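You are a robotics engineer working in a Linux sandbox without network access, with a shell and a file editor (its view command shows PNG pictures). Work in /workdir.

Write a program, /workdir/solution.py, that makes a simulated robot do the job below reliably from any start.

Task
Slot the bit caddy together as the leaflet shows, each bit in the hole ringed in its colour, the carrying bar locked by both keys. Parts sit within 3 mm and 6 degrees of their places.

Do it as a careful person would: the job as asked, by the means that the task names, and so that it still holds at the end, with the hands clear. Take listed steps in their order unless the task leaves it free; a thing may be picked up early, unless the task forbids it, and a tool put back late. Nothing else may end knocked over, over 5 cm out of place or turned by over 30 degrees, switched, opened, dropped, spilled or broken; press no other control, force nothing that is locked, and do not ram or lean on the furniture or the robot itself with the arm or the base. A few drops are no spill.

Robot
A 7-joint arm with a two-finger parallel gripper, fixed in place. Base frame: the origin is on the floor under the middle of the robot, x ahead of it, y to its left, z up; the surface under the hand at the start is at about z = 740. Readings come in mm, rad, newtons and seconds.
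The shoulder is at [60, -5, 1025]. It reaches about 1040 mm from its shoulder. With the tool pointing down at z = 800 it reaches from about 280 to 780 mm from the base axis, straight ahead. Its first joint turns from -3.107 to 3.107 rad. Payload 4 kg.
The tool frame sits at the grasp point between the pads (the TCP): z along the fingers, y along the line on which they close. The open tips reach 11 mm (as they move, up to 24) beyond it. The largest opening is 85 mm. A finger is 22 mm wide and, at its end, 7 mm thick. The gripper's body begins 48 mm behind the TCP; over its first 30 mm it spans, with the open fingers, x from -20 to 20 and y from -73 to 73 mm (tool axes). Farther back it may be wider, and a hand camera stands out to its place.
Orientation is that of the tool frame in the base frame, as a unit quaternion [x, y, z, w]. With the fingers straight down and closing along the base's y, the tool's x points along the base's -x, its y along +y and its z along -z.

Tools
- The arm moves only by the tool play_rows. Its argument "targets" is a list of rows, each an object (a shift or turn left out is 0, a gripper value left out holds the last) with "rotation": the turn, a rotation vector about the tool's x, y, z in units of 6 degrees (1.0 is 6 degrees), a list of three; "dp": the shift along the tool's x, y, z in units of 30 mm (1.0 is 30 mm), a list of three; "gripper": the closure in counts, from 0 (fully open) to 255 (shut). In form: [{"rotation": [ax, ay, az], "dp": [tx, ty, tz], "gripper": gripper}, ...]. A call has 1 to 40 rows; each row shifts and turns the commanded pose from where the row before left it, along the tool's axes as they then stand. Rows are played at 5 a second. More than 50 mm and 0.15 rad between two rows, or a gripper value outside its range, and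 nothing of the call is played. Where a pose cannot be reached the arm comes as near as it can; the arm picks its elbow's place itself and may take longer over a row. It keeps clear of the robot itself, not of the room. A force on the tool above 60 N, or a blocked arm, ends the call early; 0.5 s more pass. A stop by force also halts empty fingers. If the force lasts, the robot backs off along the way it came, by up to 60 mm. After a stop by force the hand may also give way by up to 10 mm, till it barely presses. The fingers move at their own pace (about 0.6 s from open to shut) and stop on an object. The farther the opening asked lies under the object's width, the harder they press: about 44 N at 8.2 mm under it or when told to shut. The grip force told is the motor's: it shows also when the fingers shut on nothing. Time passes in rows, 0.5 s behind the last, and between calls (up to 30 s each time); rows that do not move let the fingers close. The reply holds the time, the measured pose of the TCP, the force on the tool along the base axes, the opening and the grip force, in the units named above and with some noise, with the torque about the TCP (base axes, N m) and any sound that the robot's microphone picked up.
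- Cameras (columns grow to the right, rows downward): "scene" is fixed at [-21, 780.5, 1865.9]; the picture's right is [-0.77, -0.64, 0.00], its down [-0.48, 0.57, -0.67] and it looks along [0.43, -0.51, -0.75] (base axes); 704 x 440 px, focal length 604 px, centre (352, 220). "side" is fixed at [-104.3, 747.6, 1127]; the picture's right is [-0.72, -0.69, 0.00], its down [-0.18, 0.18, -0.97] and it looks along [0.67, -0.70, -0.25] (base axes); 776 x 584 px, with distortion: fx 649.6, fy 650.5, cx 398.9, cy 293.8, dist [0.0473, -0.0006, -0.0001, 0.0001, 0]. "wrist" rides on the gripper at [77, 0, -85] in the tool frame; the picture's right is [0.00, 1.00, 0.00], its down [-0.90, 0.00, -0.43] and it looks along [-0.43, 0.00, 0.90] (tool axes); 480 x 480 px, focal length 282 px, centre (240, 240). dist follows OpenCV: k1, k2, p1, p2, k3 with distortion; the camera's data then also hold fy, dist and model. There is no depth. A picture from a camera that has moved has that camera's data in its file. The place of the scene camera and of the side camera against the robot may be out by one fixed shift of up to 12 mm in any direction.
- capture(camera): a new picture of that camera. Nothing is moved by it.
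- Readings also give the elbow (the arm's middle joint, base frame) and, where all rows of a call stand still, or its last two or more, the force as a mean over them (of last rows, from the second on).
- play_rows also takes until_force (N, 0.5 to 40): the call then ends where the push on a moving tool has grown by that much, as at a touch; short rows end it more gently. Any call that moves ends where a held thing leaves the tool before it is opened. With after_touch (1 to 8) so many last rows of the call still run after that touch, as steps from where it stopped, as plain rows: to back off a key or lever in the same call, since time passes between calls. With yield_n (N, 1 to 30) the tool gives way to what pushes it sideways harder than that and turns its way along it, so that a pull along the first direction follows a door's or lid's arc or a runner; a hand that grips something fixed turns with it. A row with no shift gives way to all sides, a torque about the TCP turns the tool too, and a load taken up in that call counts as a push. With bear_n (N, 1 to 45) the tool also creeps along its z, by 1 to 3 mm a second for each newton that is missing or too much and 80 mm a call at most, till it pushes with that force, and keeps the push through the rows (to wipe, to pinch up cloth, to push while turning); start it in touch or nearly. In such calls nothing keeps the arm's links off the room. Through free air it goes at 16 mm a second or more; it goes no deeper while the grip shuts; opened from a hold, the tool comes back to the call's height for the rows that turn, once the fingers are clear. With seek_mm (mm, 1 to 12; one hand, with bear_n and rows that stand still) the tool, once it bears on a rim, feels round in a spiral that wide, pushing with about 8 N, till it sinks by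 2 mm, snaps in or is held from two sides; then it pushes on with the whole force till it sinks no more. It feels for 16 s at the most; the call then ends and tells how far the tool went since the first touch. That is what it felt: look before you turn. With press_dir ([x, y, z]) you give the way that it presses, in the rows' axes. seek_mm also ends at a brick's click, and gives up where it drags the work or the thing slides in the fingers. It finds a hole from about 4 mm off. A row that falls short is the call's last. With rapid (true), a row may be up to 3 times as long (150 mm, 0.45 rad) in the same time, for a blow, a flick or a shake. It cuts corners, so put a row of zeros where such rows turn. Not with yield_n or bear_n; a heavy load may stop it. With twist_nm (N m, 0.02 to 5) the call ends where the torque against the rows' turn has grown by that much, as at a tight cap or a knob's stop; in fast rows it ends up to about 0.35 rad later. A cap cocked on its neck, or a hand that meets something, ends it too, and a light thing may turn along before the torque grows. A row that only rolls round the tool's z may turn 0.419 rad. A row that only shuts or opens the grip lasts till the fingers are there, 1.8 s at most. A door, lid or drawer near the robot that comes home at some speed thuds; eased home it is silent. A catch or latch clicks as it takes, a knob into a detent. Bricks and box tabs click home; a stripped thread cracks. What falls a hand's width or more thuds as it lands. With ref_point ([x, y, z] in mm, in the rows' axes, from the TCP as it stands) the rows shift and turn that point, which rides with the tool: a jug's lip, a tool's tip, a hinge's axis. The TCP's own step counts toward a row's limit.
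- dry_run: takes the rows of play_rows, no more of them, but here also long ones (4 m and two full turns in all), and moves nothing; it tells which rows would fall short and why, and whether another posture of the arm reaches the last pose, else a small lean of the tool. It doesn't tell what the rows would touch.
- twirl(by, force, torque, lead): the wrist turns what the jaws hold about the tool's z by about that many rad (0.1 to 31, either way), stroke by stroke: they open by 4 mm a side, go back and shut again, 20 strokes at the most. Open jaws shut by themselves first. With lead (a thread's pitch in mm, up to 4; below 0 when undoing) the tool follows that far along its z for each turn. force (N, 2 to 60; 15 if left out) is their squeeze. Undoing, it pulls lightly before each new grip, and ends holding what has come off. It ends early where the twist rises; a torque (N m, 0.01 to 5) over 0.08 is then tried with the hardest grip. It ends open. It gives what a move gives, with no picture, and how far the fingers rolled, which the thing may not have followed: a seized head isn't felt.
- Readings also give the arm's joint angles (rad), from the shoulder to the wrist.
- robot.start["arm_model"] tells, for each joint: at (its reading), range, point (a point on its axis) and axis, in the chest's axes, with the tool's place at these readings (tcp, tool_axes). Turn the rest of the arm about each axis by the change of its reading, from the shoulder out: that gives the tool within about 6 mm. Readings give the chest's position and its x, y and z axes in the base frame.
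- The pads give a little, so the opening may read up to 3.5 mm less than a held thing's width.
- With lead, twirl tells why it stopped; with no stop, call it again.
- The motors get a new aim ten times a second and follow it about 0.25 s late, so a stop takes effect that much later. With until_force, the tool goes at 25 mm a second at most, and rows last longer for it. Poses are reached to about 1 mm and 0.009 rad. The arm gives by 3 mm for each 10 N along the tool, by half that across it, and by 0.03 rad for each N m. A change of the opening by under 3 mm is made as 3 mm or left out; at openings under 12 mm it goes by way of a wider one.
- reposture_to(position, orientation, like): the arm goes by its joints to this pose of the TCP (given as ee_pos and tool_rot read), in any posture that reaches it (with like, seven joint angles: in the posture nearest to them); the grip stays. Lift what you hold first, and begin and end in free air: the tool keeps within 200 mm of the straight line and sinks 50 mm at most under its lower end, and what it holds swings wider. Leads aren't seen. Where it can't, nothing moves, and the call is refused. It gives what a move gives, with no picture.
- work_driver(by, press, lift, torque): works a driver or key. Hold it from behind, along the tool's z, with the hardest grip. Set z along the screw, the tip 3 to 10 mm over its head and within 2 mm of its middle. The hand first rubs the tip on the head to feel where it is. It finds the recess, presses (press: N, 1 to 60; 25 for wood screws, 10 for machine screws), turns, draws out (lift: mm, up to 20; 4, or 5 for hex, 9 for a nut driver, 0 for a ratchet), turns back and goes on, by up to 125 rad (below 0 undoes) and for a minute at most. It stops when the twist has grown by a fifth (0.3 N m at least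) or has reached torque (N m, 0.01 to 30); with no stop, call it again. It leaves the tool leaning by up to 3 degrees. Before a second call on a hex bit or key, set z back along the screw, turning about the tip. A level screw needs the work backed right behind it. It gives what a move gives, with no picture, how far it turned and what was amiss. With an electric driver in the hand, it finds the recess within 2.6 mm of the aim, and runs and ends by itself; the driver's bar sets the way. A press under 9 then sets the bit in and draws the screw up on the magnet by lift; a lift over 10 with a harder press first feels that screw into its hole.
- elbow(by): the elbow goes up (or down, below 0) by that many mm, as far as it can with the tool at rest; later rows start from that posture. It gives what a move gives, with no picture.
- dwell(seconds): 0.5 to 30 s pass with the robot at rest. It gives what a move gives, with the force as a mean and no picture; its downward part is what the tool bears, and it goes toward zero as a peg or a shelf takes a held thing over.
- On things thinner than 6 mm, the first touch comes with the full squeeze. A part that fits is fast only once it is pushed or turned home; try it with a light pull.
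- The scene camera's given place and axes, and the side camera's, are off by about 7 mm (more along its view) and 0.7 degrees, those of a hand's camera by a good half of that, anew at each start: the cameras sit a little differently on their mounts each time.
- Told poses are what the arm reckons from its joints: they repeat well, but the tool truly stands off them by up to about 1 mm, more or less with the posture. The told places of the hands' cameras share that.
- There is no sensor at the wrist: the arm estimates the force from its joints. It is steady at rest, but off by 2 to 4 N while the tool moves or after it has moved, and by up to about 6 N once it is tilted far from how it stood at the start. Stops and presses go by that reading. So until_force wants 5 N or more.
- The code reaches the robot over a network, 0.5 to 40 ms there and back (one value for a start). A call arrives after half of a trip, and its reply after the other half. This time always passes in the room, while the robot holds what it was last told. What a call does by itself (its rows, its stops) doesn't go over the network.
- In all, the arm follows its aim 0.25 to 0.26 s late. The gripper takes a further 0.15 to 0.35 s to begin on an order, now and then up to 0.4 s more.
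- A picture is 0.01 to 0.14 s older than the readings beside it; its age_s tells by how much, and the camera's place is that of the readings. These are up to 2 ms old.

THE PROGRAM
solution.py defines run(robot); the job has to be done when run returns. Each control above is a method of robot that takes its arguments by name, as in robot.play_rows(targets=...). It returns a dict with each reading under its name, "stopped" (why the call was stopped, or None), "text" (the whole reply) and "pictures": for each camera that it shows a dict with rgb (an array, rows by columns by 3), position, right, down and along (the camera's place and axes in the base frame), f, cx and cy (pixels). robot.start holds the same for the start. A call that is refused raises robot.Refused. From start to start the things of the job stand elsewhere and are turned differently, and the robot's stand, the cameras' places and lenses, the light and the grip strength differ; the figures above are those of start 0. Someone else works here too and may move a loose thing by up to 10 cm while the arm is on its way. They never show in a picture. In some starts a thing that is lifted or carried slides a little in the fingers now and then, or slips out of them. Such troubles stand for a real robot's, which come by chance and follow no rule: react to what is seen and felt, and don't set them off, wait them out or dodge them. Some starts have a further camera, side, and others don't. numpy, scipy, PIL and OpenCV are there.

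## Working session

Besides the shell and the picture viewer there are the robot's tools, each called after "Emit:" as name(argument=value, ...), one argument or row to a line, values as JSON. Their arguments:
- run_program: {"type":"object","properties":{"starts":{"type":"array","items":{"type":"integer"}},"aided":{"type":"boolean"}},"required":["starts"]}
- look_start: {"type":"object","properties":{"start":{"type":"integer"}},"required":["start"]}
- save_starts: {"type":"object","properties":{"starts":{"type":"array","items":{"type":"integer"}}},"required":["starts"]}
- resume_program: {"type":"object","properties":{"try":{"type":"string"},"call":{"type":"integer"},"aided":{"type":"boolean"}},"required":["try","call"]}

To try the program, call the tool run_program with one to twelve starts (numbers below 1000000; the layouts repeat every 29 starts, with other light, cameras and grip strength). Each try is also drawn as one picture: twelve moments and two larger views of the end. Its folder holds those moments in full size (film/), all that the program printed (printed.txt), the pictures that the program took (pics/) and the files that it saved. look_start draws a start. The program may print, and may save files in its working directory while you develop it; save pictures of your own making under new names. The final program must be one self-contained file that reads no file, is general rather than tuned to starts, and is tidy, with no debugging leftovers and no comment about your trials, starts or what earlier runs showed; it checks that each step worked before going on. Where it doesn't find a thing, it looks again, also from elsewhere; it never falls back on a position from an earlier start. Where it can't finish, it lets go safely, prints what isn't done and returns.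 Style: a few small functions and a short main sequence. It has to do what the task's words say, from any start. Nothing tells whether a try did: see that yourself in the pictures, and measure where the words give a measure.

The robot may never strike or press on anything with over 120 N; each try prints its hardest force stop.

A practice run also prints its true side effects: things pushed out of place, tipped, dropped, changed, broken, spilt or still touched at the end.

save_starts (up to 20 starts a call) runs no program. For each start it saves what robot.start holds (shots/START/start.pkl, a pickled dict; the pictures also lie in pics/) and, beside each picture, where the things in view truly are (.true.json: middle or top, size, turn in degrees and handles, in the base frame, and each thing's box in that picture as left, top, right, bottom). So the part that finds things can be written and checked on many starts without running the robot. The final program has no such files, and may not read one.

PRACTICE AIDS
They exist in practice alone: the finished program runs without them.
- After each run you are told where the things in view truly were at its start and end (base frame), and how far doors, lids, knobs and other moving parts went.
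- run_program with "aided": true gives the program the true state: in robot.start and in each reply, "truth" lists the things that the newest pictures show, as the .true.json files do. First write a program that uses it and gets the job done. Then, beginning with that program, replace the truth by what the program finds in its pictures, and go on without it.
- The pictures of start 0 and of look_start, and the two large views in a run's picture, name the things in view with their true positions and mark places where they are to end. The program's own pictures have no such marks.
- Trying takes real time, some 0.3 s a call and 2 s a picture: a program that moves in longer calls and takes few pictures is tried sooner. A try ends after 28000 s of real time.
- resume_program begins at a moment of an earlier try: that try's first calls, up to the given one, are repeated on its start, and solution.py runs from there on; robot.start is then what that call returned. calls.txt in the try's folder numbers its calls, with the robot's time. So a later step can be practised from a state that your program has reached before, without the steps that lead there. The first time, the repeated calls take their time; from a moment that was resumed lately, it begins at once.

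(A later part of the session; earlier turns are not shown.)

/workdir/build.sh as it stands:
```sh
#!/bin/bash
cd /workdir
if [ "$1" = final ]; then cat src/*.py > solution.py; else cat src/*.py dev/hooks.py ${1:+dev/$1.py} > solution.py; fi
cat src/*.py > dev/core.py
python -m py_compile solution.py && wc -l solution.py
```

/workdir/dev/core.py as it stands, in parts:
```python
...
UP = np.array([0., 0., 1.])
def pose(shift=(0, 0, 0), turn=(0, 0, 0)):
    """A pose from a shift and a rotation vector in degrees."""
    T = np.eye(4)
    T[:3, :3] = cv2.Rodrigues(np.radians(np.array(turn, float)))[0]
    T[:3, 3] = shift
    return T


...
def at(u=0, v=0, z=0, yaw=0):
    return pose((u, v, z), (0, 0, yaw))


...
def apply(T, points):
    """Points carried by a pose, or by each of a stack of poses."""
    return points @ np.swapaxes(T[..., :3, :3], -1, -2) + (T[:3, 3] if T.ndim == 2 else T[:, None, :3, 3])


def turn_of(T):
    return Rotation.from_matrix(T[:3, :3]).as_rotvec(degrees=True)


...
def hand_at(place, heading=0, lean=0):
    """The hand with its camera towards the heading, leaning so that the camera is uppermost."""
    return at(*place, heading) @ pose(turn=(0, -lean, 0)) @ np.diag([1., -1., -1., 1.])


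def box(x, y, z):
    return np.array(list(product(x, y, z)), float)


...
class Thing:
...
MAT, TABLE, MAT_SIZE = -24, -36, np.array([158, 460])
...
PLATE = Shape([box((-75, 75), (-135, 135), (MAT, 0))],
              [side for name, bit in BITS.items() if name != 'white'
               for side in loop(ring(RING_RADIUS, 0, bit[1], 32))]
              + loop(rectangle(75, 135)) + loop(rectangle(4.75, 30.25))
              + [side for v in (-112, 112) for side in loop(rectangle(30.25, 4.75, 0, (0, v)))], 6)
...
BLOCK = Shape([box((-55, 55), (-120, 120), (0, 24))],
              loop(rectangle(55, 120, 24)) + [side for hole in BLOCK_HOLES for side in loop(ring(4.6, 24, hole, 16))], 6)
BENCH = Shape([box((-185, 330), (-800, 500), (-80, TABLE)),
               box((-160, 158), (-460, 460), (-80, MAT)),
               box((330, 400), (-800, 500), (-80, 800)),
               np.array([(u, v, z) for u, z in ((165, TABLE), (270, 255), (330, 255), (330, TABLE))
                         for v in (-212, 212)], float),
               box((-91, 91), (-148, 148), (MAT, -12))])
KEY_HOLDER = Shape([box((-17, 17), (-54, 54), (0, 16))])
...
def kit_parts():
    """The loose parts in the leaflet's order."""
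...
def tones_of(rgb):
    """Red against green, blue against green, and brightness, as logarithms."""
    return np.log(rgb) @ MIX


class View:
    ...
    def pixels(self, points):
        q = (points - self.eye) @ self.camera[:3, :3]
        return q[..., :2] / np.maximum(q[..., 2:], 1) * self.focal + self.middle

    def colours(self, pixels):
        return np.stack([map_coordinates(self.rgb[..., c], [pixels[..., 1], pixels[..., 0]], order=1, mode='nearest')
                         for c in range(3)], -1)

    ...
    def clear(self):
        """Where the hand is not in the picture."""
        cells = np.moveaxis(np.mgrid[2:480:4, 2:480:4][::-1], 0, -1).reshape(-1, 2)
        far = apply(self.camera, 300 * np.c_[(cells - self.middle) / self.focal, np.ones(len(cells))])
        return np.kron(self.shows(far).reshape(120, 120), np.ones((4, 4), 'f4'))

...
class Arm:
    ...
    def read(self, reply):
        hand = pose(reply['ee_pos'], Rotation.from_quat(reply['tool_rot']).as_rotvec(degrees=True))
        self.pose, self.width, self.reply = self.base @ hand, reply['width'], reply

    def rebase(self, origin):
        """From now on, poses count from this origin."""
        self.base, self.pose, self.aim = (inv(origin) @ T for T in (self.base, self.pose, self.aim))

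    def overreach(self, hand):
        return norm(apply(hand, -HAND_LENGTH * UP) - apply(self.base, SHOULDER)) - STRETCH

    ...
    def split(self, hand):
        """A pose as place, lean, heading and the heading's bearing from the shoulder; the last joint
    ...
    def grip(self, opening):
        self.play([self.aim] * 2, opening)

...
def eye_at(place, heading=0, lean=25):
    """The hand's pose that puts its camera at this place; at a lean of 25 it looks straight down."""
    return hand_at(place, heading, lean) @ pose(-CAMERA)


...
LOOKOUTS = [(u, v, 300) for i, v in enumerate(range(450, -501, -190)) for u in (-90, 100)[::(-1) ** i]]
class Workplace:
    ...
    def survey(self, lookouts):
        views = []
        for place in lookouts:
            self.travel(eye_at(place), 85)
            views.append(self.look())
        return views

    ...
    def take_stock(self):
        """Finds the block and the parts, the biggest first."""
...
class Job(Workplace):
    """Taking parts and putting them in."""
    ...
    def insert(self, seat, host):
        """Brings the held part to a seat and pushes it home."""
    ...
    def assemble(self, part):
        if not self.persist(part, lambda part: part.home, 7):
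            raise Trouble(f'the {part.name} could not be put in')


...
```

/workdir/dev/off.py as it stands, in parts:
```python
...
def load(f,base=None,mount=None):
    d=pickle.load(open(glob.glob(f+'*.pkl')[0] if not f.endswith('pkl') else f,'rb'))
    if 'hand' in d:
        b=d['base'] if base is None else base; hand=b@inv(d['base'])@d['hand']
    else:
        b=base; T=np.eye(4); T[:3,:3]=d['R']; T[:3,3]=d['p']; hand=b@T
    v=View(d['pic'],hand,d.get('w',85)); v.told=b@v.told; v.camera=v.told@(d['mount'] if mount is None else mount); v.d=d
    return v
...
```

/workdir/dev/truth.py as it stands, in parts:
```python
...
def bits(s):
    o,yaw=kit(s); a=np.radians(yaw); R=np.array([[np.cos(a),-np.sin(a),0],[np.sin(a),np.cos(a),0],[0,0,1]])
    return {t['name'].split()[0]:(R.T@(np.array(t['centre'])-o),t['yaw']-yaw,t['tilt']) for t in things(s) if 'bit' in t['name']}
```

```bash
cd /workdir && cat src/40_job.py; cat dev/hooks.py dev/t3.py
```

```text
# ---------------------------------------------------------------- the workplace

LOOKOUTS = [(u, v, 300) for i, v in enumerate(range(450, -501, -190)) for u in (-90, 100)[::(-1) ** i]]


class Workplace:
    """What is known of the things on the bench, and the moves and looks that find it out."""

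    def __init__(self, robot):
        self.arm, self.parts = Arm(robot), kit_parts()
        self.bits, (self.bar, *self.keys) = self.parts[8:16], self.parts[16:]
        self.bench, self.plate = Thing('bench', BENCH, at()), Thing('plate', PLATE, at())
        self.block, self.holder = Thing('block', BLOCK), Thing('key holder', KEY_HOLDER)
        self.held = self.in_hand = self.white = None

    def things(self, but=None):
        return [thing for thing in (self.bench, self.plate, self.block, self.holder, *self.parts)
                if thing.pose is not None and thing is not but]

    def free_holes(self, bit):
        feet = [other.pose[:3, 3] for other in self.bits if other is not bit and not other.lost]
        return [hole for hole in apply(self.block.pose, BLOCK_HOLES) if all(norm(hole - foot) > 10 for foot in feet)]

    def look(self):
        if self.held:
            self.held.pose = self.arm.pose @ self.in_hand
        return self.arm.look()

    def travel(self, goal, opening=None):
        """Moves to a pose by way of the lowest height that clears everything, even if the load slides down."""
        arm, things = self.arm, self.things(self.held)
        load = self.held and np.vstack([apply(self.in_hand, self.held.shape.skin) - drop * T[2, :3]
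                                        for drop, T in ((0, goal), (18, goal), (18, arm.aim))])
        for height in np.arange(max(arm.aim[2, 3], goal[2, 3]), 400, 15):
            first, second = (moved(T, (height - T[2, 3]) * UP) for T in (arm.aim, goal))
            if all(clearance(things, [arm.drawn_in(T)], width, load) > 10 for T in [first] + arm.between(first, second, 15)
                   for width in {arm.width, arm.width if opening is None else opening}):
                break
        if opening is not None and abs(opening - arm.width) > 15:
            arm.go(first)
            arm.grip(opening)
        if not arm.go(first, second, goal, step=30 if self.held else 42, opening=opening):
            raise Trouble('the arm was stopped on its way')
        arm.trim()

    def find_plate(self):
        """Finds the plate in the scene's picture, then from above it, and makes it the origin."""
        arm = self.arm
        arm.unwind()
        for side in (1, -1, 1, -1):
            for camera in ('scene', 'wrist'):
                score, place = spot_plate(arm.robot.capture(camera=camera)['pictures'][camera], 740 - TABLE)
                log('plate', camera, score, vec(place))
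                if score < .6:
                    break
                arm.rebase(arm.base @ place)
                arm.go(eye_at((-70, 0, 320)))
            else:
                if self.calibrate(side):
                    return
            arm.go(arm.base @ hand_at((400, 250 * side, 1050)), opening=85)
        raise Trouble('the base plate is not to be seen')

    def calibrate(self, side):
        """Measures the plate exactly, by sight and touch, and with it how the camera sits on the hand."""
        arm, views = self.arm, []
        for eye in (eye_at((0, -90, 250), -90, 0), eye_at((0, -60, 270)), eye_at((0, 60, 270)),
                    eye_at((0, 90, 250), 90, 0), eye_at((60, 0, 170), 0, 0)):
            arm.go(eye)
            views.append(arm.look())

        def put(x):
            arm.mount = pose(x[:3], x[3:6])
            self.plate.pose = at(x[6], x[7], top, x[8])
            for view, slack in zip(views, x[9:].reshape(-1, 6)):
                view.camera = view.told @ arm.mount @ pose(slack[:3], slack[3:])

        def matches():
            spread = [6] * 3 + [.6] * 3 + [10, 10, 3] + ([.3] * 3 + [.04] * 3) * len(views)
            support = adjust(views, self.plate, [], put, spread, (16, 10, 6, 3, 2, 2))
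            log('calibration', support, top, vec(arm.mount), vec(self.plate.pose), np.mean(arm.offsets, 0))
            return support > .8

        top = 0
        if not matches():
            return False
        above = self.plate.pose @ hand_at((-55 * side, 0, 45))
        arm.go(above)
        arm.grip(0)
        arm.go(moved(above, -35 * UP), step=2, until_force=7)
        top = arm.pose[2, 3] - reach_of_tips(0)
        arm.go(moved(above, 20 * UP))
        if abs(top) > 6 or not matches():
            return False
        bare = views[1].pixels(apply(self.plate.pose, box((-60, 0, 60), range(-90, 91, 10), (0,))))
        self.white = tones_of(np.median(views[1].colours(bare), axis=0))
        arm.rebase(self.plate.pose)
        self.plate.pose = at()
        return True

    def survey(self, lookouts):
        views = []
        for place in lookouts:
            self.travel(eye_at(place), 85)
            views.append(self.look())
        return views

    def spot(self, thing, views):
        """Looks for a thing in some pictures and tells whether they show it."""
        others, before = self.things(thing), thing.pose
        if thing.name in BITS:
            space = np.mgrid[-184:300:4, -640:500:4, TABLE + 6:66:4].reshape(3, -1).T
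            holes = self.free_holes(thing)
            support = spot_bit(views, self.white, thing, others, space, holes)
        else:
            support = spot_wood(views, self.white, thing, others)
        thing.lost = support < .55
        log('  spot', thing.name, round(support, 2), thing.pose is not None and (vec(thing.pose)[:3], thing.pose[:3, 2].round(2), vec(thing.pose)[5]))
        if thing.lost:
            thing.pose = before
        elif thing.name in BITS and thing.pose[2, 2] > .97:
            thing.pose = next((pose(hole) for hole in holes if norm(thing.middle - hole - thing.shape.middle) < 6), thing.pose)
        return not thing.lost

    def take_stock(self):
        """Finds the block and the parts, the biggest first."""
        views = self.survey(LOOKOUTS)
        if not self.spot(self.block, views):
            self.find(self.block)
        for part in sorted(self.parts, key=lambda part: (part in self.bits, -np.ptp(part.shape.corners[:, 0]))):
            self.spot(part, views)
        if not any(key.lost for key in self.keys):
            self.holder.pose = moved(self.keys[0].pose, (self.keys[1].pose - self.keys[0].pose)[:3, 3] / 2)

    def find(self, thing):
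        """Looks again for a thing: around its last place, then everywhere from two new sets of lookouts."""
        rounds = [np.array(LOOKOUTS) + shift for shift in ((30, 60, -30), (-30, -60, -30))]
        if thing.pose is not None:
            rounds.insert(0, rectangle(60, 70, 260, thing.middle[:2]))
        if not any(self.spot(thing, self.survey(lookouts)) for lookouts in rounds):
            raise Trouble(f'the {thing.name} is not to be seen')

    def measure(self, part, views, scale):
        """Refines a part's pose from close pictures, of which the last must show it clearly."""
        others, tilt = self.things(part), 1 if part in self.bits else .1
        support = fit(views, part, others, scale * np.array([1, 1, .3 + .7 * tilt, tilt, tilt, 1 - tilt]))
        if part in self.bits and not part.stands and support < .9:
            first, head = part.pose, apply(part.pose, 80 * UP)
            near = head + np.mgrid[-18:19:3, -18:19:3, -18:19:3].reshape(3, -1).T
            second = spot_bit(views, self.white, part, others, near)
            log('  respot', round(support, 2), round(second, 2))
            support, part.pose = max((support, first), (second, part.pose), key=lambda found: found[0])
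        last = fit(views[-1:], part, others, np.zeros(6))
        log('  measured', part.name, round(support, 2), round(last, 2), vec(part.pose))
        if support < .55 or last < .35:
            raise Trouble(f'the {part.name} is not where it was')

    def sits(self, part, seat, views):
        """Looks for a part in its seat and on the way into it; tells whether it is in."""
        guesses = [(1 - out / 150, moved(seat.pose, -out * seat.way)) for out in range(0, 21, 5)]
        support = best_fit(views, part, self.things(), guesses, (1, 1, 1.5, .5, .5, .3), enough=.85)
        log('  sits', round(support, 2), vec(inv(seat.pose) @ part.pose))
        part.lost = support < .65
        return not part.lost and norm(part.middle - apply(seat.pose, part.shape.middle)) < 2.3


# ---------------------------------------------------------------- the job

class Job(Workplace):
    """Taking parts and putting them in."""

    def plan(self, part, grips, seats):
        arm, things = self.arm, self.things(part)
        plan = best_plan(arm, things, part, grips, seats)
        if not part.stands and plan.cost > 9:
            lying = best_plan(arm, things, part, grips, lying_seats(arm, things, part, self.block))
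            plan = min(plan, lying, key=lambda plan: plan.cost)
        if not plan.grip:
            raise Trouble(f'there is no room to take the {part.name}')
        log('  plan', round(plan.cost, 1), 'w', plan.grip.width, vec(plan.grip.hand)[:3], plan.grip.hand[:3, 2].round(2), 'src', arm.split(part.pose @ at(yaw=plan.spin) @ plan.grip.hand).round(), 'dst', arm.split(plan.seat.pose @ plan.grip.hand).round(), plan.seat.depth)
        return plan

    def pick(self, part, grips, seats):
        """Looks at a part from both sides of its grip and from behind it, and takes it; returns the plan."""
        arm, views, plan = self.arm, [], self.plan(part, grips, seats)
        for side in (25, -25):
            for back in range(HOVER + 20, 200, 20):
                hand = backed(part.pose @ at(yaw=plan.spin) @ plan.grip.hand, back) @ at(v=side)
                if clearance(self.things(), [hand, hand @ at(v=-2 * side)], plan.grip.opening) > 12:
                    break
            self.travel(hand, plan.grip.opening)
            views.append(self.look())
        self.measure(part, views, 2)
        plan = self.plan(part, grips, seats)
        part.pose, grip = part.pose @ at(yaw=plan.spin), plan.grip
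        self.travel(backed(part.pose @ grip.hand, HOVER), grip.opening)
        planned = part.pose
        self.measure(part, views + [self.look()], .7)
        hand = (upright(part.pose) if part.stands else part.pose) @ grip.hand
        if norm(turn_of(inv(planned) @ part.pose)) > 6:
            raise Trouble(f'the {part.name} is not as it seemed')
        if not arm.go(backed(hand, 35), hand, step=5, until_force=8):
            raise Trouble(f'the fingers met something at the {part.name}')
        arm.grip(0)
        if not grip.width - 4.5 < arm.width < grip.width + 1.5:
            raise Trouble(f'the fingers missed the {part.name}')
        miss = inv(arm.pose) @ part.pose @ grip.hand
        self.in_hand = pose(miss[:3, 3] * (1, 0, 1), turn_of(miss) * (0, 1, 0)) @ inv(grip.hand)
        self.held, self.grip = part, grip
        self.origin = Seat(part.pose, -UP, (24 if part in self.bits else 15) * (part.stands and part is not self.bar))
        arm.go(moved(arm.aim, 32 * UP), step=8)
        return plan

    def check_grip(self, view, floor):
        """Measures how the held part has turned or slid in the fingers; its foot may rest at the height floor."""
        part, hand = self.held, self.arm.pose
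        start = hand @ self.in_hand
        frame = at(*apply(hand, 15 * UP), np.degrees(np.arctan2(-hand[0, 1], hand[1, 1])))
        slim = part in self.bits + self.keys
        spread = np.array((.5, .4, 1.2, .1, .3, .2) if not slim else (.6, .5, 1.2, 1, 1.5, .3)
                          if self.in_hand[2, 2] < -.8 else (.8, .8, 1.2, 1.5, 5, 1.5))
        guesses = [(0, 0, 1)] + [(drop, -.1, 1) for drop in range(4, 21, 4)]
        if floor is not None:
            guesses.insert(0, (start[2, 3] - floor, .05, .1))
        best = (.7, start)
        for drop, bonus, doubt in guesses:
            if best[0] < .9:
                part.pose = moved(start, -drop * UP)
                support = fit([view], part, self.things(), spread * (1, 1, doubt, 1, 1, 1), frame)
                best = max(best, (support + bonus, part.pose), key=lambda found: found[0])
        part.pose = best[1]
        log('  in hand', round(best[0], 2), vec(inv(frame) @ part.pose @ inv(start) @ frame), floor)
        if not slim:
            _, aside, rise = (inv(frame) @ part.pose @ inv(start) @ frame)[:3, 3]
            part.pose = moved(start, frame[:3, :3] @ (0, aside, (rise + 2) * (rise < -3.5)))
        self.in_hand = inv(hand) @ part.pose

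    def sight(self, goal, host, floor=None):
        """Measures the held part and the host of its seat in one picture; returns the goal as seen from here.
        The part's foot may rest at the height floor over the goal."""
        if self.arm.width < self.grip.width - 5:
            raise Trouble(f'the {self.held.name} slipped out')
        view, seen = self.look(), Thing(host.name, host.shape, host.pose)
        support = fit([view], seen, self.things(host), (.7, .7, .5, 0, 0, .15), pose(goal[:3, 3]))
        log('  host', round(support, 2), (seen.pose @ inv(host.pose) @ goal - goal)[:3, 3].round(2))
        if support > .6:
            goal = seen.pose @ inv(host.pose) @ goal
        self.check_grip(view, floor and goal[2, 3] + floor)
        return goal

    def enter(self, goal, way, depth, host=None, hinge=np.inf):
        """Feels the held part into an opening that it meets depth before its goal, swinging it about a hinge
        that far behind its tip; returns the goal as it was found."""
        arm, forward = self.arm, way @ goal[:3, :3]
        tip = forward * (self.held.shape.corners @ forward).max()
        offsets = np.array(list(product(np.arange(-4, 4.1, .2), repeat=2))) @ np.linalg.svd([way])[2][1:]
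        force = 12 if arm.pose[:3, 2] @ way > .8 else 7
        seen, rim, tried = goal, (goal - arm.pose @ self.in_hand)[:3, 3] @ way - 3, []
        for peck in range(32):
            if host and peck in (0, 1, 5, 12, 20):
                seen = self.sight(goal, host, depth if peck and way[2] else None)
            centre, belief = apply(seen, tip), 1 / (1 + (norm(offsets, axis=1) / .7) ** 2) ** 2
            for hand, doubt in tried:
                misses = np.cross(centre + offsets - apply(hand @ self.in_hand, tip), way)
                belief *= 1 - doubt * np.exp(-(norm(misses, axis=1) / .65) ** 4)
            offset = offsets[belief.argmax()]
            trial = pose(centre + offset, np.degrees(np.cross(way, offset)) / hinge) @ moved(seen, -centre)
            seat = trial @ inv(self.in_hand)
            arm.go(moved(seat, -way * (max(rim, depth) + 3)), step=10)
            arm.trim()
            arm.go(moved(seat, -way * (depth - 10)), step=2, until_force=force)
            rim = (seat - arm.pose)[:3, 3] @ way
            if rim < depth - 7:
                log('  pecks', peck + 1, offset.round(1))
                return trial
            tried += [(arm.pose, .9), (seat, .3)]
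        raise Trouble(f'the {self.held.name} does not go in')

    def slide_to(self, goal, force, step):
        """Moves the held part to a pose, unless something pushes back twice."""
        for _ in range(2):
            if self.arm.go(goal @ inv(self.in_hand), step=step, until_force=force):
                break

    def insert(self, seat, host):
        """Brings the held part to a seat and pushes it home."""
        arm, way = self.arm, seat.way
        hover = moved(seat.pose @ inv(self.in_hand), -(seat.depth + LEAD) * way)
        self.travel(at(yaw=seat.twist) @ hover)
        if seat.twist:
            arm.go(hover, step=4)
        try:
            if not seat.depth:
                self.slide_to(moved(self.sight(seat.pose, host), 1.5 * way), 8, 2)
                return
            goal = self.enter(seat.pose, way, seat.depth, host)
            if self.held is self.bar:
                self.slide_to(moved(goal, -45 * way), 10, 5)
                self.slide_to(self.enter(goal, way, 37.5, hinge=224), 10, 3)
            else:
                arm.go(moved(goal @ inv(self.in_hand), 4 * way), step=3, until_force=12)
            log('  left', round((goal - arm.pose @ self.in_hand)[:3, 3] @ way, 1))
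        except Trouble:
            arm.go(hover, step=8)
            raise

    def let_go(self):
        arm = self.arm
        self.held.pose, self.held = arm.pose @ self.in_hand, None
        arm.grip(self.grip.opening)
        arm.go(backed(arm.aim, HOVER), step=15)

    def pat(self, part, seat):
        """Pushes a part that has been let go the rest of its way with the shut fingertips."""
        hand, corners = seat.pose @ self.grip.hand, hand_shape(0).corners
        tips = apply(hand, corners[corners[:, 2] > 0])
        hand = moved(hand, seat.way * ((apply(seat.pose, part.shape.corners) @ seat.way).min() - (tips @ seat.way).max()))
        self.travel(moved(hand, -30 * seat.way), 0)
        self.arm.go(moved(hand, 3 * seat.way * (0, 0, 1)), step=3, until_force=15)
        self.arm.go(moved(hand, -30 * seat.way), step=10)

    def recover(self, part):
        """Gets the hand empty and clear after a mishap, putting back what it still holds."""
        arm = self.arm
        if self.held and arm.width > self.grip.width - 5:
            try:
                self.insert(self.origin, self.block if part in self.bits else self.plate)
            except Trouble:
                self.slide_to(moved(arm.aim @ self.in_hand, -60 * UP), 8, 3)
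            self.let_go()
        else:
            self.held = None
            arm.grip(arm.width + 8)
            arm.go(backed(arm.aim, HOVER), step=15)
        part.lost = True

    def stand_up(self, bit):
        """Puts a loose bit into a free hole of the block, or else lays it where that will be easier."""
        loose = [other.middle for other in self.bits if other is not bit and not other.lost and not other.stands]
        seats = [Seat(pose(hole), -UP, 24, sum(max(100 - norm(hole - place), 0) for place in loose) / 25)
                 for hole in self.free_holes(bit)]
        seat = self.pick(bit, side_grips(bit) + bit.grips, seats).seat
        self.insert(seat, self.block)
        self.let_go()
        bit.laid += not seat.depth
        self.sits(bit, seat, [self.look()])

    def fit_in(self, part):
        """Takes a standing part to its place in the caddy and checks that it sits there."""
        host, shift = (self.bar, self.bar.pose[:3, 3] * (1, 1, 0)) if part in self.keys else (self.plate, np.zeros(3))
        seat = self.pick(part, part.grips, [s._replace(pose=moved(s.pose, shift)) for s in part.seats]).seat
        self.insert(seat, host)
        if abs(shift[1]) > .6:
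            # The first key draws the bar to the middle, which clears the other keyhole.
            drawn = (0, -shift[1], 0)
            self.arm.go(moved(self.arm.pose, 2 * UP))
            self.arm.go(moved(self.arm.aim, (0, -shift[1] - .5 * np.sign(shift[1]), 0)), step=1, until_force=10)
            seat, host.pose = seat._replace(pose=moved(seat.pose, drawn)), moved(host.pose, drawn)
        self.let_go()
        if not self.sits(part, seat, [self.look()]):
            self.pat(part, seat)
            if not self.sits(part, seat, self.survey(rectangle(50, 50, 270, seat.pose[:2, 3]))):
                print(f'The {part.name} does not sit yet.')
                part.lost |= part is self.bar
                return
        part.home, part.pose = True, moved(seat.pose, (part.pose - seat.pose)[:3, 3] * (1, 1, 0) * (part is self.bar))
        if part is self.bar and part.pose[1, 3] < 0:
            self.keys[0].seats, self.keys[1].seats = self.keys[1].seats, self.keys[0].seats

    def advance(self, part):
        """One try at a part's next move."""
        log('=====', part.name); STATE['tag'] = part.name.split()[0]
        try:
            (self.fit_in if part.stands else self.stand_up)(part)
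        except (Trouble, self.arm.robot.Refused) as trouble:
            print(f'Trying again: {trouble}.'); log('TROUBLE', trouble)
            self.recover(part)

    def persist(self, part, done, tries):
        """Works on a part until done(part) holds; tells whether it does."""
        for left in range(tries, -1, -1):
            if part.lost:
                self.find(part)
            if done(part) or not left:
                return done(part)
            self.advance(part)

    def stand_up_bits(self):
        """Stands the loose bits in the block, the uppermost first, before the caddy is in the way."""
        for _ in range(2):
            for bit in sorted(self.bits, key=lambda bit: np.inf if bit.lost else -bit.middle[2]):
                self.persist(bit, lambda bit: bit.stands, 3)

    def assemble(self, part):
        if not self.persist(part, lambda part: part.home, 7):
            raise Trouble(f'the {part.name} could not be put in')


def run(robot):
    job = Job(robot)
    try:
        job.find_plate()
        job.take_stock()
        job.stand_up_bits()
        for part in job.parts:
            job.assemble(part)
        print('The caddy is complete.')
    except (Trouble, robot.Refused) as trouble:
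        print(f'Stopped: {trouble}. Not in place:', ', '.join(part.name for part in job.parts if not part.home))
    job.arm.go(moved(job.arm.aim, 60 * UP))


# ================= development hooks =================
import pickle, time, traceback
np.set_printoptions(suppress=True, linewidth=220)
LOG = open('log.txt', 'w', buffering=1)
def log(*a): print(*a, file=LOG)
def fmt(T): return f"{T[:3, 3].round(1)}"
def vec(T): return np.r_[T[:3, 3], turn_of(T)].round(2)
STATE = {'n': 0, 'tag': '', 'truth': {}, 'job': None}
_play = Arm.play
def play(self, poses, opening=None, **o):
    ok = _play(self, poses, opening, **o); r = self.reply; e = self.pose @ inv(poses[-1])
    log(f" {r['time']:.1f} n{len(poses)} {fmt(self.pose)} e{(self.pose - poses[-1])[:3, 3].round(1)}{turn_of(e).round(1)} F{np.round(self.base[:3,:3] @ r['wrist_force'], 0)} w{r['width']}",
        f"q{np.round(r['joint angles'][4:], 1)}" if len(poses) > 8 and not o else '', o or '', (r['stopped'] or '')[:(38 if 'as was asked' in (r['stopped'] or '') else 200)], r.get('sound') or '')
    note_truth(self, r.get('truth'))
    return ok
def note_truth(arm, truth):
    job = STATE['job']; STATE['last'] = truth or STATE.get('last')
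    if not job or job.white is None: return
    for t in truth or []:
        c = np.array(t['centre'], float); seen = STATE['truth'].setdefault(t['name'], [])
        if not any(norm(c - o) < 2.5 for o in seen):
            p = apply(arm.base, c); held = job.held and norm(p - arm.pose[:3, 3]) < 90 and job.held.name.split()[-1] in t['name']
            if held: log('   T held', t['name'], apply(inv(arm.pose), p).round(1), t['tilt'])
            else:
                if STATE['tag'] not in ('cal', 'survey'): log('   T NEW', t['name'], p.round(), t['yaw'], t['tilt'])
                seen.append(c)
Arm.play = play
_look = Arm.look
def look(self):
    cap = self.robot.capture
    box_ = {}
    class R:
        def capture(s, camera): box_['r'] = cap(camera=camera); return box_['r']
    robot, self.robot = self.robot, R()
    try: v = _look(self)
    finally: self.robot = robot
    STATE['n'] += 1; job = STATE['job']; truth = box_['r'].get('truth')
    name = f"v{STATE['n']:03d}_{STATE['tag']}"
    pickle.dump({'pic': box_['r']['pictures']['wrist'], 'hand': self.pose, 'w': self.width, 'base': self.base, 'mount': self.mount, 'truth': truth,
                 'things': [(t.name, t.pose) for t in job.things()] if job else [], 'held': job and job.held and (job.held.name, job.in_hand)}, open(name + '.pkl', 'wb'))
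    log('  look', name); note_truth(self, truth)
    return v
Arm.look = look
_init = Job.__init__
def init(self, robot): _init(self, robot); STATE['job'] = self
Job.__init__ = init

_stock = Job.take_stock
NOM=[at(-55,370,MAT),at(-55,425,MAT),at(133,0,MAT,90),at(70,310,MAT,90),at(130,310,MAT,90),at(-55,209,MAT),at(-55,262,MAT),at(-55,315,MAT)]+[None]*8+[at(-133,0,-14,90),at(-105,-250,MAT),at(-105,-320,MAT)]
def take_stock(self):
    STATE['tag'] = 'survey'; _stock(self); bad = []
    for p in self.parts:
        if p in self.bits:
            c = STATE['truth'].get(p.name + ' boring bit')
            e = 99 if p.lost else norm(apply(p.pose, 43.5 * UP) - apply(self.arm.base, c[-1])) if c else -1
        else: e = 99 if p.lost else min(norm((p.pose - T)[:3, 3]) for q, T in zip(self.parts, NOM) if q.name == p.name)
        if e > 4: bad.append(f'{p.name} {e:.0f}')
    log('STOCK', bad)
    if bad: print('STOCK', bad)
    if any(b.split()[0] not in BITS for b in bad):
        for p, T in zip(self.parts, NOM):
            if T is not None: p.pose, p.lost = T, False
        self.holder.pose = at(-105, -285, MAT)
Job.take_stock = take_stock
_run = run
def run(robot):
    STATE['tag'] = 'cal'
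    try: _run(robot)
    except Exception: log(traceback.format_exc()); print('crash', traceback.format_exc()[-300:])
```

```bash
cd /workdir && cat dev/off.py dev/sim.py dev/truth.py; cat dev/lg.sh dev/tr.sh dev/pk.sh; ls runs; ls runs/011_start71 | head -40
```

```text
import sys; sys.path.insert(0,'/workdir/dev')
from core import *
import pickle,glob,time
np.set_printoptions(suppress=True, linewidth=220)
def vec(T): return np.r_[T[:3, 3], turn_of(T)].round(2)
def load(f,base=None,mount=None):
    d=pickle.load(open(glob.glob(f+'*.pkl')[0] if not f.endswith('pkl') else f,'rb'))
    if 'hand' in d:
        b=d['base'] if base is None else base; hand=b@inv(d['base'])@d['hand']
    else:
        b=base; T=np.eye(4); T[:3,:3]=d['R']; T[:3,3]=d['p']; hand=b@T
    v=View(d['pic'],hand,d.get('w',85)); v.told=b@v.told; v.camera=v.told@(d['mount'] if mount is None else mount); v.d=d
    return v
def calib(views,shape=None):
    plate=Thing('plate',shape or PLATE); out={}
    def put(x):
        out['m']=pose(x[:3],x[3:6]); plate.pose=at(x[6],x[7],0,x[8]); out['x']=x
        for view,slack in zip(views,x[9:].reshape(-1,6)): view.camera=view.told@out['m']@pose(slack[:3],slack[3:])
    s=adjust(views,plate,[],put,[6]*3+[.6]*3+[10,10,3]+([.3]*3+[.04]*3)*len(views),(16,10,6,3,2,2))
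    return s,plate.pose,out['m'],out['x'][9:].reshape(-1,6)
def draw(v,things,others=(),scale=3,crop=None,gamma=.7,pad=25):
    im=cv2.resize((255*((v.rgb-10)/255)**gamma).astype(np.uint8),None,fx=scale,fy=scale,interpolation=cv2.INTER_CUBIC); allp=[]
    for t in things:
        P,n=v.outline(t,others); px=v.pixels(apply(t.pose,P)); allp.append(px)
        if not len(P): continue
        f,ok=v.match(px,n,2); good=ok&(abs(((f-px)*n).sum(1))<.8)
        for (x,y),g in zip(px,good): cv2.circle(im,(int((x+.5)*scale),int((y+.5)*scale)),1,(0,255,255) if g else (255,0,255),-1)
    allp=np.vstack(allp)
    if crop is None and len(allp): lo=np.clip(allp.min(0)-pad,0,480).astype(int); hi=np.clip(allp.max(0)+pad,0,480).astype(int); crop=(*lo,*hi)
    if crop: im=im[int(crop[1]*scale):int(crop[3]*scale),int(crop[0]*scale):int(crop[2]*scale)]
    return im[::-1,::-1]
def tile(ims,out='/tmp/a.png',width=1600):
    rows=[[]]
    for i in ims:
        if sum(j.shape[1]+3 for j in rows[-1])+i.shape[1]>width and rows[-1]: rows.append([])
        rows[-1].append(i)
    R=[np.hstack([np.pad(i,((0,max(j.shape[0] for j in r)-i.shape[0]+3),(0,3),(0,0))) for i in r]) for r in rows]
    w=max(r.shape[1] for r in R); cv2.imwrite(out,np.vstack([np.pad(r,((0,0),(0,w-r.shape[1]),(0,0))) for r in R])[:,:,::-1])
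SH={'gab':GABLE,'tra':TENONED_RAIL,'ten':TENONED_RAIL,'rai':SIDE_RAIL,'sid':SIDE_RAIL,'div':DIVIDER,'bar':BAR,'key':KEY,'pla':PLATE,'ben':BENCH,'blo':BLOCK}
def world(v): return [Thing(n,SH.get(n[:3]) if n.split()[0] not in BITS else BitShape(BITS[n.split()[0]][0]),p) for n,p in v.d['things']]
def get10(n):
    D='/workdir/runs/010_start0/'; base,M=pickle.load(open(D+'cal.pk','rb')); f=glob.glob(D+f'v{n:03d}*.pkl')[0]
    v=load(f,base,M); W=world(v); t=[w for w in W if w.name==f.split('_')[-2]][0]
    if v.d['held']: t.pose=v.hand.pose@v.d['held'][1]
    return v,t,W
def get(s,n,run='011'):
    f=glob.glob(f'/workdir/runs/{run}_start{s}/v{n:03d}*.pkl')[0]; v=load(f); W=world(v); t=None
    if v.d['held']:
        T=v.hand.pose@v.d['held'][1]; t=min([w for w in W if w.name==v.d['held'][0]],key=lambda w:norm((w.pose-T)[:3,3])); t.pose=T
    return v,t,W
from off import *
import truth
NOM=[at(-55,370,MAT),at(-55,425,MAT),at(133,0,MAT,90),at(70,310,MAT,90),at(130,310,MAT,90),at(-55,209,MAT),at(-55,262,MAT),at(-55,315,MAT)]+[at(*h,MAT) for h in ((65,-341),(-5,-279),(65,-217),(-5,-403),(-5,-217),(65,-403),(-5,-341),(65,-279))]+[at(-133,0,-14,90),at(-105,-250,MAT),at(-105,-320,MAT)]
def arm_of(s):
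    o,yaw=truth.kit(s); a=Arm.__new__(Arm); a.base=inv(at(*o,yaw)); return a
def nominal():
    P=kit_parts()
    for p,T in zip(P,NOM): p.pose=T
    return [Thing('bench',BENCH),Thing('plate',PLATE),Thing('block',BLOCK,at(30,-310,MAT))]+P,P
def desc(arm,h):
    s=arm.split(h); return f"h{s[5]:.0f}/l{norm(s[3:5]):.0f}/r{arm.overreach(h):.0f}"
import json,glob,numpy as np,pickle
def things(s):
    T={}
    for f in glob.glob(f'/workdir/shots/{s%29}/pics/*.true.json'):
        for t in json.load(open(f))['things']: T[(t['name'],tuple(t['centre']))]=t
    return list(T.values())
def kit(s):
    t=[t for t in things(s) if t['name']=='tenoned rail'][0]
    yaw=t['yaw']+90; a=np.radians(yaw)
    return np.array([t['centre'][0]-133*np.cos(a),t['centre'][1]-133*np.sin(a),776]),yaw
def bits(s):
    o,yaw=kit(s); a=np.radians(yaw); R=np.array([[np.cos(a),-np.sin(a),0],[np.sin(a),np.cos(a),0],[0,0,1]])
    return {t['name'].split()[0]:(R.T@(np.array(t['centre'])-o),t['yaw']-yaw,t['tilt']) for t in things(s) if 'bit' in t['name']}
#!/bin/bash
# lg.sh rundir from-pattern nlines
cut -c1-230 /workdir/runs/$1/log.txt | sed -e "s/{'until_force': \([0-9]*\)}/U\1/" -e 's/stopped in row \([0-9]*\): the force on the t.*/STOP\1/' -e 's/  */ /g' -e 's/\[ /[/g' -e 's/-0\.\([] ]\)/0\1/g' -e 's/\.\([] ]\)/\1/g' | awk -v p="$2" '$0~p{f=1} f' | head -${3:-50}
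#!/bin/bash
# tr.sh run  : lines before each TROUBLE
/workdir/dev/lg.sh $1 . 100000 | grep -v -E "T NEW|T held| look " | grep -B${2:-6} "TROUBLE" | cut -c1-150
#!/bin/bash
# pk.sh run nth-section : peck positions
/workdir/dev/lg.sh $1 . 100000 | awk -v want="$2" -v nth="${3:-1}" '/=====/{on=0; if($2==want){c++; if(c==nth) on=1}} on&&/plan|host|in hand|left|done|TROUBLE/{print substr($0,1,130)} on&&/ U7 /{match($0,/\[[^]]*\]/); printf "%s",substr($0,RSTART,RLENGTH)}'
002_start1
004_start0
005_start0
006_start0
007_start0
008_start1
008_start10
008_start12
008_start13
008_start15
008_start17
008_start19
008_start2
008_start21
008_start23
008_start3
008_start7
009_start0
010_start0
011_start104
011_start135
011_start137
011_start168
011_start170
011_start186
011_start198
011_start205
011_start218
011_start61
011_start71
011_start94
calls.txt
film
film.png
log.txt
pics
printed.txt
solution.py
v001_cal.pkl
v002_cal.pkl
v003_cal.pkl
v004_cal.pkl
v005_cal.pkl
v006_survey.pkl
v007_survey.pkl
v008_survey.pkl
v009_survey.pkl
v010_survey.pkl
v011_survey.pkl
v012_survey.pkl
v013_survey.pkl
v014_green.pkl
v015_green.pkl
v016_green.pkl
v017_green.pkl
v018_green.pkl
v019_green.pkl
v020_blue.pkl
v021_blue.pkl
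v022_blue.pkl
v023_blue.pkl
v024_blue.pkl
v025_blue.pkl
v026_blue.pkl
v027_blue.pkl
v028_blue.pkl
v029_blue.pkl
v030_blue.pkl
v031_black.pkl
v032_black.pkl
v033_black.pkl
```

```bash
cd /workdir && cat > dev/mock.py <<'EOF'
import sys; sys.path.insert(0,'/workdir/dev')
import core, time, truth
from core import *
np.set_printoptions(suppress=True, linewidth=220)
core.vec=lambda T: np.r_[T[:3, 3], turn_of(T)].round(1)
core.STATE={}
VERB=len(sys.argv)>2
core.log=lambda *a: print(*a) if (VERB or 'plan' in str(a[0]) or '===' in str(a[0]) or 'TROUBLE' in str(a[0])) else None
NOM=[at(-55,370,MAT),at(-55,425,MAT),at(133,0,MAT,90),at(70,310,MAT,90),at(130,310,MAT,90),at(-55,209,MAT),at(-55,262,MAT),at(-55,315,MAT)]+[at(*h,MAT) for h in ((65,-341),(-5,-279),(65,-217),(-5,-403),(-5,-217),(65,-403),(-5,-341),(65,-279))]+[at(-133,0,-14,90),at(-105,-250,MAT),at(-105,-320,MAT)]
class Robot:
    class Refused(Exception): pass
    def __init__(s):
        s.T=hand_at((500,-200,1040),180); s.w=85; s.t=0; s.job=None; s.start=s.reply()
    def reply(s): return {'ee_pos':s.T[:3,3].copy(),'tool_rot':Rotation.from_matrix(s.T[:3,:3]).as_quat(),'width':s.w,'stopped':None,'joint angles':[0]*7}
    def play_rows(s,targets,**o):
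        assert 1<=len(targets)<=40
        for r in targets:
            assert norm(r['dp'])*30<=50, r
            assert norm(r['rotation'])*6<=8.59 or (abs(r['rotation'][0])+abs(r['rotation'][1])<1e-6), r
            s.T=s.T@pose(np.array(r['dp'])*30,np.array(r['rotation'])*6); s.t+=.2
            if 'gripper' in r:
                s.w=85.3-r['gripper']/3
                if r['gripper']==255 and getattr(s.job,'lastplan',None): s.w=s.job.lastplan.grip.width
        s.t+=.5
        return s.reply()
s=int(sys.argv[1])
r=Robot(); job=Job(r); r.job=job
o,yaw=truth.kit(s); job.arm.rebase(at(*o,yaw)); job.white=np.zeros(3)
job.arm.look=lambda: None
core.fit=lambda *a,**k: .95
for p,T in zip(job.parts,NOM): p.pose,p.lost=T,False
job.block.pose=at(30,-310,MAT); job.holder.pose=at(-105,-285,MAT)
_p=job.plan
def plan(*a):
    t=time.time(); job.lastplan=_p(*a); return job.lastplan
job.plan=plan
t0=time.time()
job.survey(LOOKOUTS); print('survey',r.t, [round(job.arm.overreach(eye_at(p))) for p in LOOKOUTS], round(job.arm.overreach(eye_at((-70,0,320)))))
for p in job.parts: job.assemble(p)
print('done',r.t,time.time()-t0)
EOF
./build.sh t3 && OMP_NUM_THREADS=1 python dev/mock.py 0 2>&1 | awk '!/plan/ || (c++%2==1)' | cut -c1-170
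```

```text
1336 solution.py
survey 31.99999999999994 [-140, -41, -161, -286, -385, -235, -241, -394, -306, -176, -62, -165] -373
===== gable
  plan 0.7 w 9 [ -4.3   0.  126. ] [ 0.17  0.   -0.98] src [-59. 370. 102.   0. -10.   0.  44.] dst [  -4. -112.  106.    0.  -10.    0.   -8.] 20
===== gable
  plan 0.4 w 9 [  0.    0.  124.5] [ 0.  0. -1.] src [-55. 425. 100.   0.  -0.   0.  47.] dst [  0. 112. 104.   0.  -0.   0.  17.] 20
===== tenoned rail
  plan 1.1 w 9 [-4.3  0.  54. ] [ 0.17  0.   -0.98] src [133.  -4.  30.  10.  -0.  90.   3.] dst [-0. -4. 34. 10. -0. 90.  4.] 20
===== side rail
  plan 0.7 w 9 [-4.3  0.  43. ] [ 0.17  0.   -0.98] src [ 70. 306.  19.  10.  -0.  90.  32.] dst [-56.  -4.  43.  10.  -0.  90.   5.] 20
===== side rail
  plan 0.8 w 9 [-4.3  0.  43. ] [ 0.17  0.   -0.98] src [130. 306.  19.  10.  -0.  90.  29.] dst [56. -4. 43. 10. -0. 90.  4.] 20
===== divider
  plan 3.3 w 9 [-29.4   0.   43.8] [ 0.34  0.   -0.94] src [-84. 209.  20.   0. -20.   0.  32.] dst [-29. -56.  44.   0. -20.   0.  -2.] 20
===== divider
  plan 2.0 w 9 [-25.3   0.   43. ] [ 0.17  0.   -0.98] src [-80. 262.  19.   0. -10.   0.  36.] dst [-25.   0.  43.   0. -10.   0.   5.] 20
===== divider
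  plan 3.2 w 9 [-29.4   0.   43.8] [ 0.34  0.   -0.94] src [-84. 315.  20.   0. -20.   0.  41.] dst [-29.  56.  44.   0. -20.   0.  12.] 20
===== black
  plan 2.2 w 35.0 [ 0.   0.  85.3] [ 0.  0. -1.] src [  65. -341.   61.    0.   -0.  -30.  -28.] dst [ 28. -84.  65.   0.  -0.  60.  -5.] 20
===== purple
  plan 2.1 w 30 [ 0.   0.  85.7] [ 0.  0. -1.] src [  -5. -279.   62.    0.   -0.  -30.  -26.] dst [ 28. -28.  66.   0.  -0.   0.   1.] 20
===== blue
  plan 1.1 w 26 [ 0.  0. 86.] [ 0.  0. -1.] src [  65. -217.   62.    0.   -0.  -15.  -18.] dst [28. 28. 66.  0. -0.  0.  7.] 20
===== green
  plan 1.4 w 22 [ 0.   0.  86.3] [ 0.  0. -1.] src [  -5. -403.   62.    0.   -0.  -30.  -37.] dst [ 28.  84.  66.   0.  -0. -75.  13.] 20
===== red
  plan 1.5 w 20 [ 0.   0.  86.3] [ 0.  0. -1.] src [  -5. -217.   62.    0.   -0.    0.  -20.] dst [-28. -84.  66.   0.  -0.  90.  -5.] 20
===== orange
  plan 1.4 w 18 [ 0.   0.  86.4] [ 0.  0. -1.] src [  65. -403.   62.    0.   -0.  -30.  -33.] dst [-28. -28.  66.   0.  -0.   0.   1.] 20
===== yellow
  plan 1.2 w 15.0 [ 0.   0.  86.5] [ 0.  0. -1.] src [  -5. -341.   62.    0.   -0.  -30.  -32.] dst [-28.  28.  66.   0.  -0.   0.   8.] 20
===== white
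  plan 1.1 w 12 [ 0.   0.  86.5] [ 0.  0. -1.] src [  65. -279.   62.    0.   -0.  -30.  -23.] dst [-28.  84.  66.   0.  -0. -90.  15.] 20
===== bar
  plan 3.9 w 20 [-141.3    0.    21.4] [ 0.26 -0.   -0.97] src [-133.  141.    7.  -15.    0.   90.   27.] dst [  -0. -141.  112.   15.   -0.  -90.  -12.] 261.5
===== key
  plan 1.9 w 26 [ 0.  8. 47.] [ 0.  0. -1.] src [-105. -258.   23.    0.   -0.  -90.  -30.] dst [  0. 130. 127.   0.  -0.  90.  19.] 28.5
===== key
  plan 1.9 w 26 [ 0.  8. 47.] [ 0.  0. -1.] src [-105. -328.   23.    0.   -0.  -90.  -37.] dst [  -0. -130.  127.    0.   -0.  -90.  -10.] 28.5
done 533.0999999999876 33.71682047843933
```

```bash
cd /workdir && cat > dev/test_stock.py <<'EOF'
from off import *
import core, truth
core.vec=vec; core.STATE={}
L=[]
core.log=lambda *a: L.append(' '.join(map(str,a)))
NOM=[at(-55,370,MAT),at(-55,425,MAT),at(133,0,MAT,90),at(70,310,MAT,90),at(130,310,MAT,90),at(-55,209,MAT),at(-55,262,MAT),at(-55,315,MAT)]+[None]*8+[at(-133,0,-14,90),at(-105,-250,MAT),at(-105,-320,MAT)]
def job_of(run,s):
    D=f'/workdir/runs/{run}_start{s}/'
    V=[load(f) for f in sorted(glob.glob(D+'v*_survey.pkl'))][:12]
    c=load(sorted(glob.glob(D+'v*_cal.pkl'))[-4],V[0].d['base'],V[0].d['mount'])
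    j=Job.__new__(Job); j.parts=kit_parts(); j.bits,(j.bar,*j.keys)=j.parts[8:16],j.parts[16:]
    j.bench,j.plate=Thing('bench',BENCH,at()),Thing('plate',PLATE,at()); j.block,j.holder=Thing('block',BLOCK),Thing('key holder',KEY_HOLDER)
    j.white=tones_of(np.median(c.colours(c.pixels(box((-60,0,60),range(-90,91,10),(0,)))),axis=0)); j.held=None
    j.survey=lambda l:V
    return j,V
if __name__=='__main__':
  for s in map(int,sys.argv[2:]):
    j,V=job_of(sys.argv[1],s); t=time.time(); L.clear(); S={}
    sp=j.spot
    def spot(th,v):
        r=sp(th,v); S[id(th)]=float(L[-1].split('(')[0].split('False')[0].split()[-1]); return r
    j.spot=spot
    j.take_stock(); B=truth.bits(s); out=[]
    for p in j.parts:
        if p in j.bits: e=99 if p.lost else norm(apply(p.pose,43.5*UP)-B[p.name][0]) if p.name in B else -1
        else: e=99 if p.lost else min(norm((p.pose-T)[:3,3]) for q,T in zip(j.parts,NOM) if q.name==p.name)
        out.append(f"{p.name[:3]}{'' if p.lost or p.stands else '*'} {S[id(p)]:.2f}/{e:.0f}"+('!!' if e>4 else ''))
    print(s,f'{time.time()-t:.0f}s blk {S[id(j.block)]}/{norm(j.block.pose[:2,3]-(30,-310)):.0f}',' '.join(out),flush=True)
EOF
cd dev && (OMP_NUM_THREADS=1 python test_stock.py 011 71 61 94 & OMP_NUM_THREADS=1 python test_stock.py 011 104 137 168; wait)
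```

```text
104 83s blk 0.75/1 gab 0.82/0 gab 0.40/99!! ten 0.73/1 sid 0.76/1 sid 0.65/0 div 0.91/1 div 0.87/0 div 0.74/1 bla 0.37/99!! pur 0.54/99!! blu 0.54/99!! gre* 0.67/2 red 0.56/1 ora 0.93/1 yel 0.72/1 whi 0.91/2 bar 0.87/0 key 0.72/2 key 0.44/99!!
71 90s blk 0.91/0 gab 0.90/1 gab 0.59/469!! ten 0.92/1 sid 0.89/1 sid 0.87/1 div 0.93/1 div 0.92/1 div 0.90/1 bla* 0.63/1 pur 1.13/1 blu* 0.80/1 gre* 0.76/0 red 0.75/1 ora 1.08/1 yel 1.04/1 whi 1.12/1 bar 0.97/0 key 0.81/0 key 0.65/1
137 89s blk 0.91/1 gab 0.88/1 gab 0.46/99!! ten 0.92/1 sid 0.89/1 sid 0.87/1 div 0.89/1 div 0.89/1 div 0.88/1 bla 1.11/1 pur* 0.73/2 blu* 0.84/1 gre* 0.89/1 red 0.79/1 ora 1.03/1 yel 0.97/1 whi 1.07/1 bar 0.96/1 key 0.67/1 key 0.59/289!!
61 87s blk 0.92/1 gab 0.80/2 gab 0.49/99!! ten 0.83/0 sid 0.74/2 sid 0.74/2 div 0.87/2 div 0.86/2 div 0.85/2 bla 0.50/99!! pur* 0.72/1 blu* 0.84/1 gre* 0.73/1 red 0.84/1 ora 1.05/1 yel 0.92/1 whi 0.95/1 bar 0.96/1 key 0.81/1 key 0.66/496!!
168 92s blk 0.91/1 gab 0.92/0 gab 0.62/113!! ten 0.94/1 sid 0.88/0 sid 0.86/0 div 0.92/0 div 0.88/0 div 0.87/0 bla 1.08/1 pur* 0.68/0 blu* 0.82/1 gre* 0.73/3 red 0.68/1 ora 1.11/1 yel 0.90/1 whi 1.12/1 bar 0.98/1 key 0.79/1 key 0.66/541!!
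94 92s blk 0.91/1 gab 0.83/0 gab 0.60/111!! ten 0.93/1 sid 0.84/0 sid 0.81/0 div 0.92/0 div 0.88/0 div 0.87/0 bla* 0.60/3 pur* 0.74/2 blu 1.10/2 gre* 0.63/8!! red 0.79/2 ora 1.07/2 yel 1.01/2 whi 1.07/2 bar 0.97/0 key 0.84/1 key 0.62/594!!
```

```bash
cd /workdir && ./build.sh t3
```

```text
1336 solution.py
```

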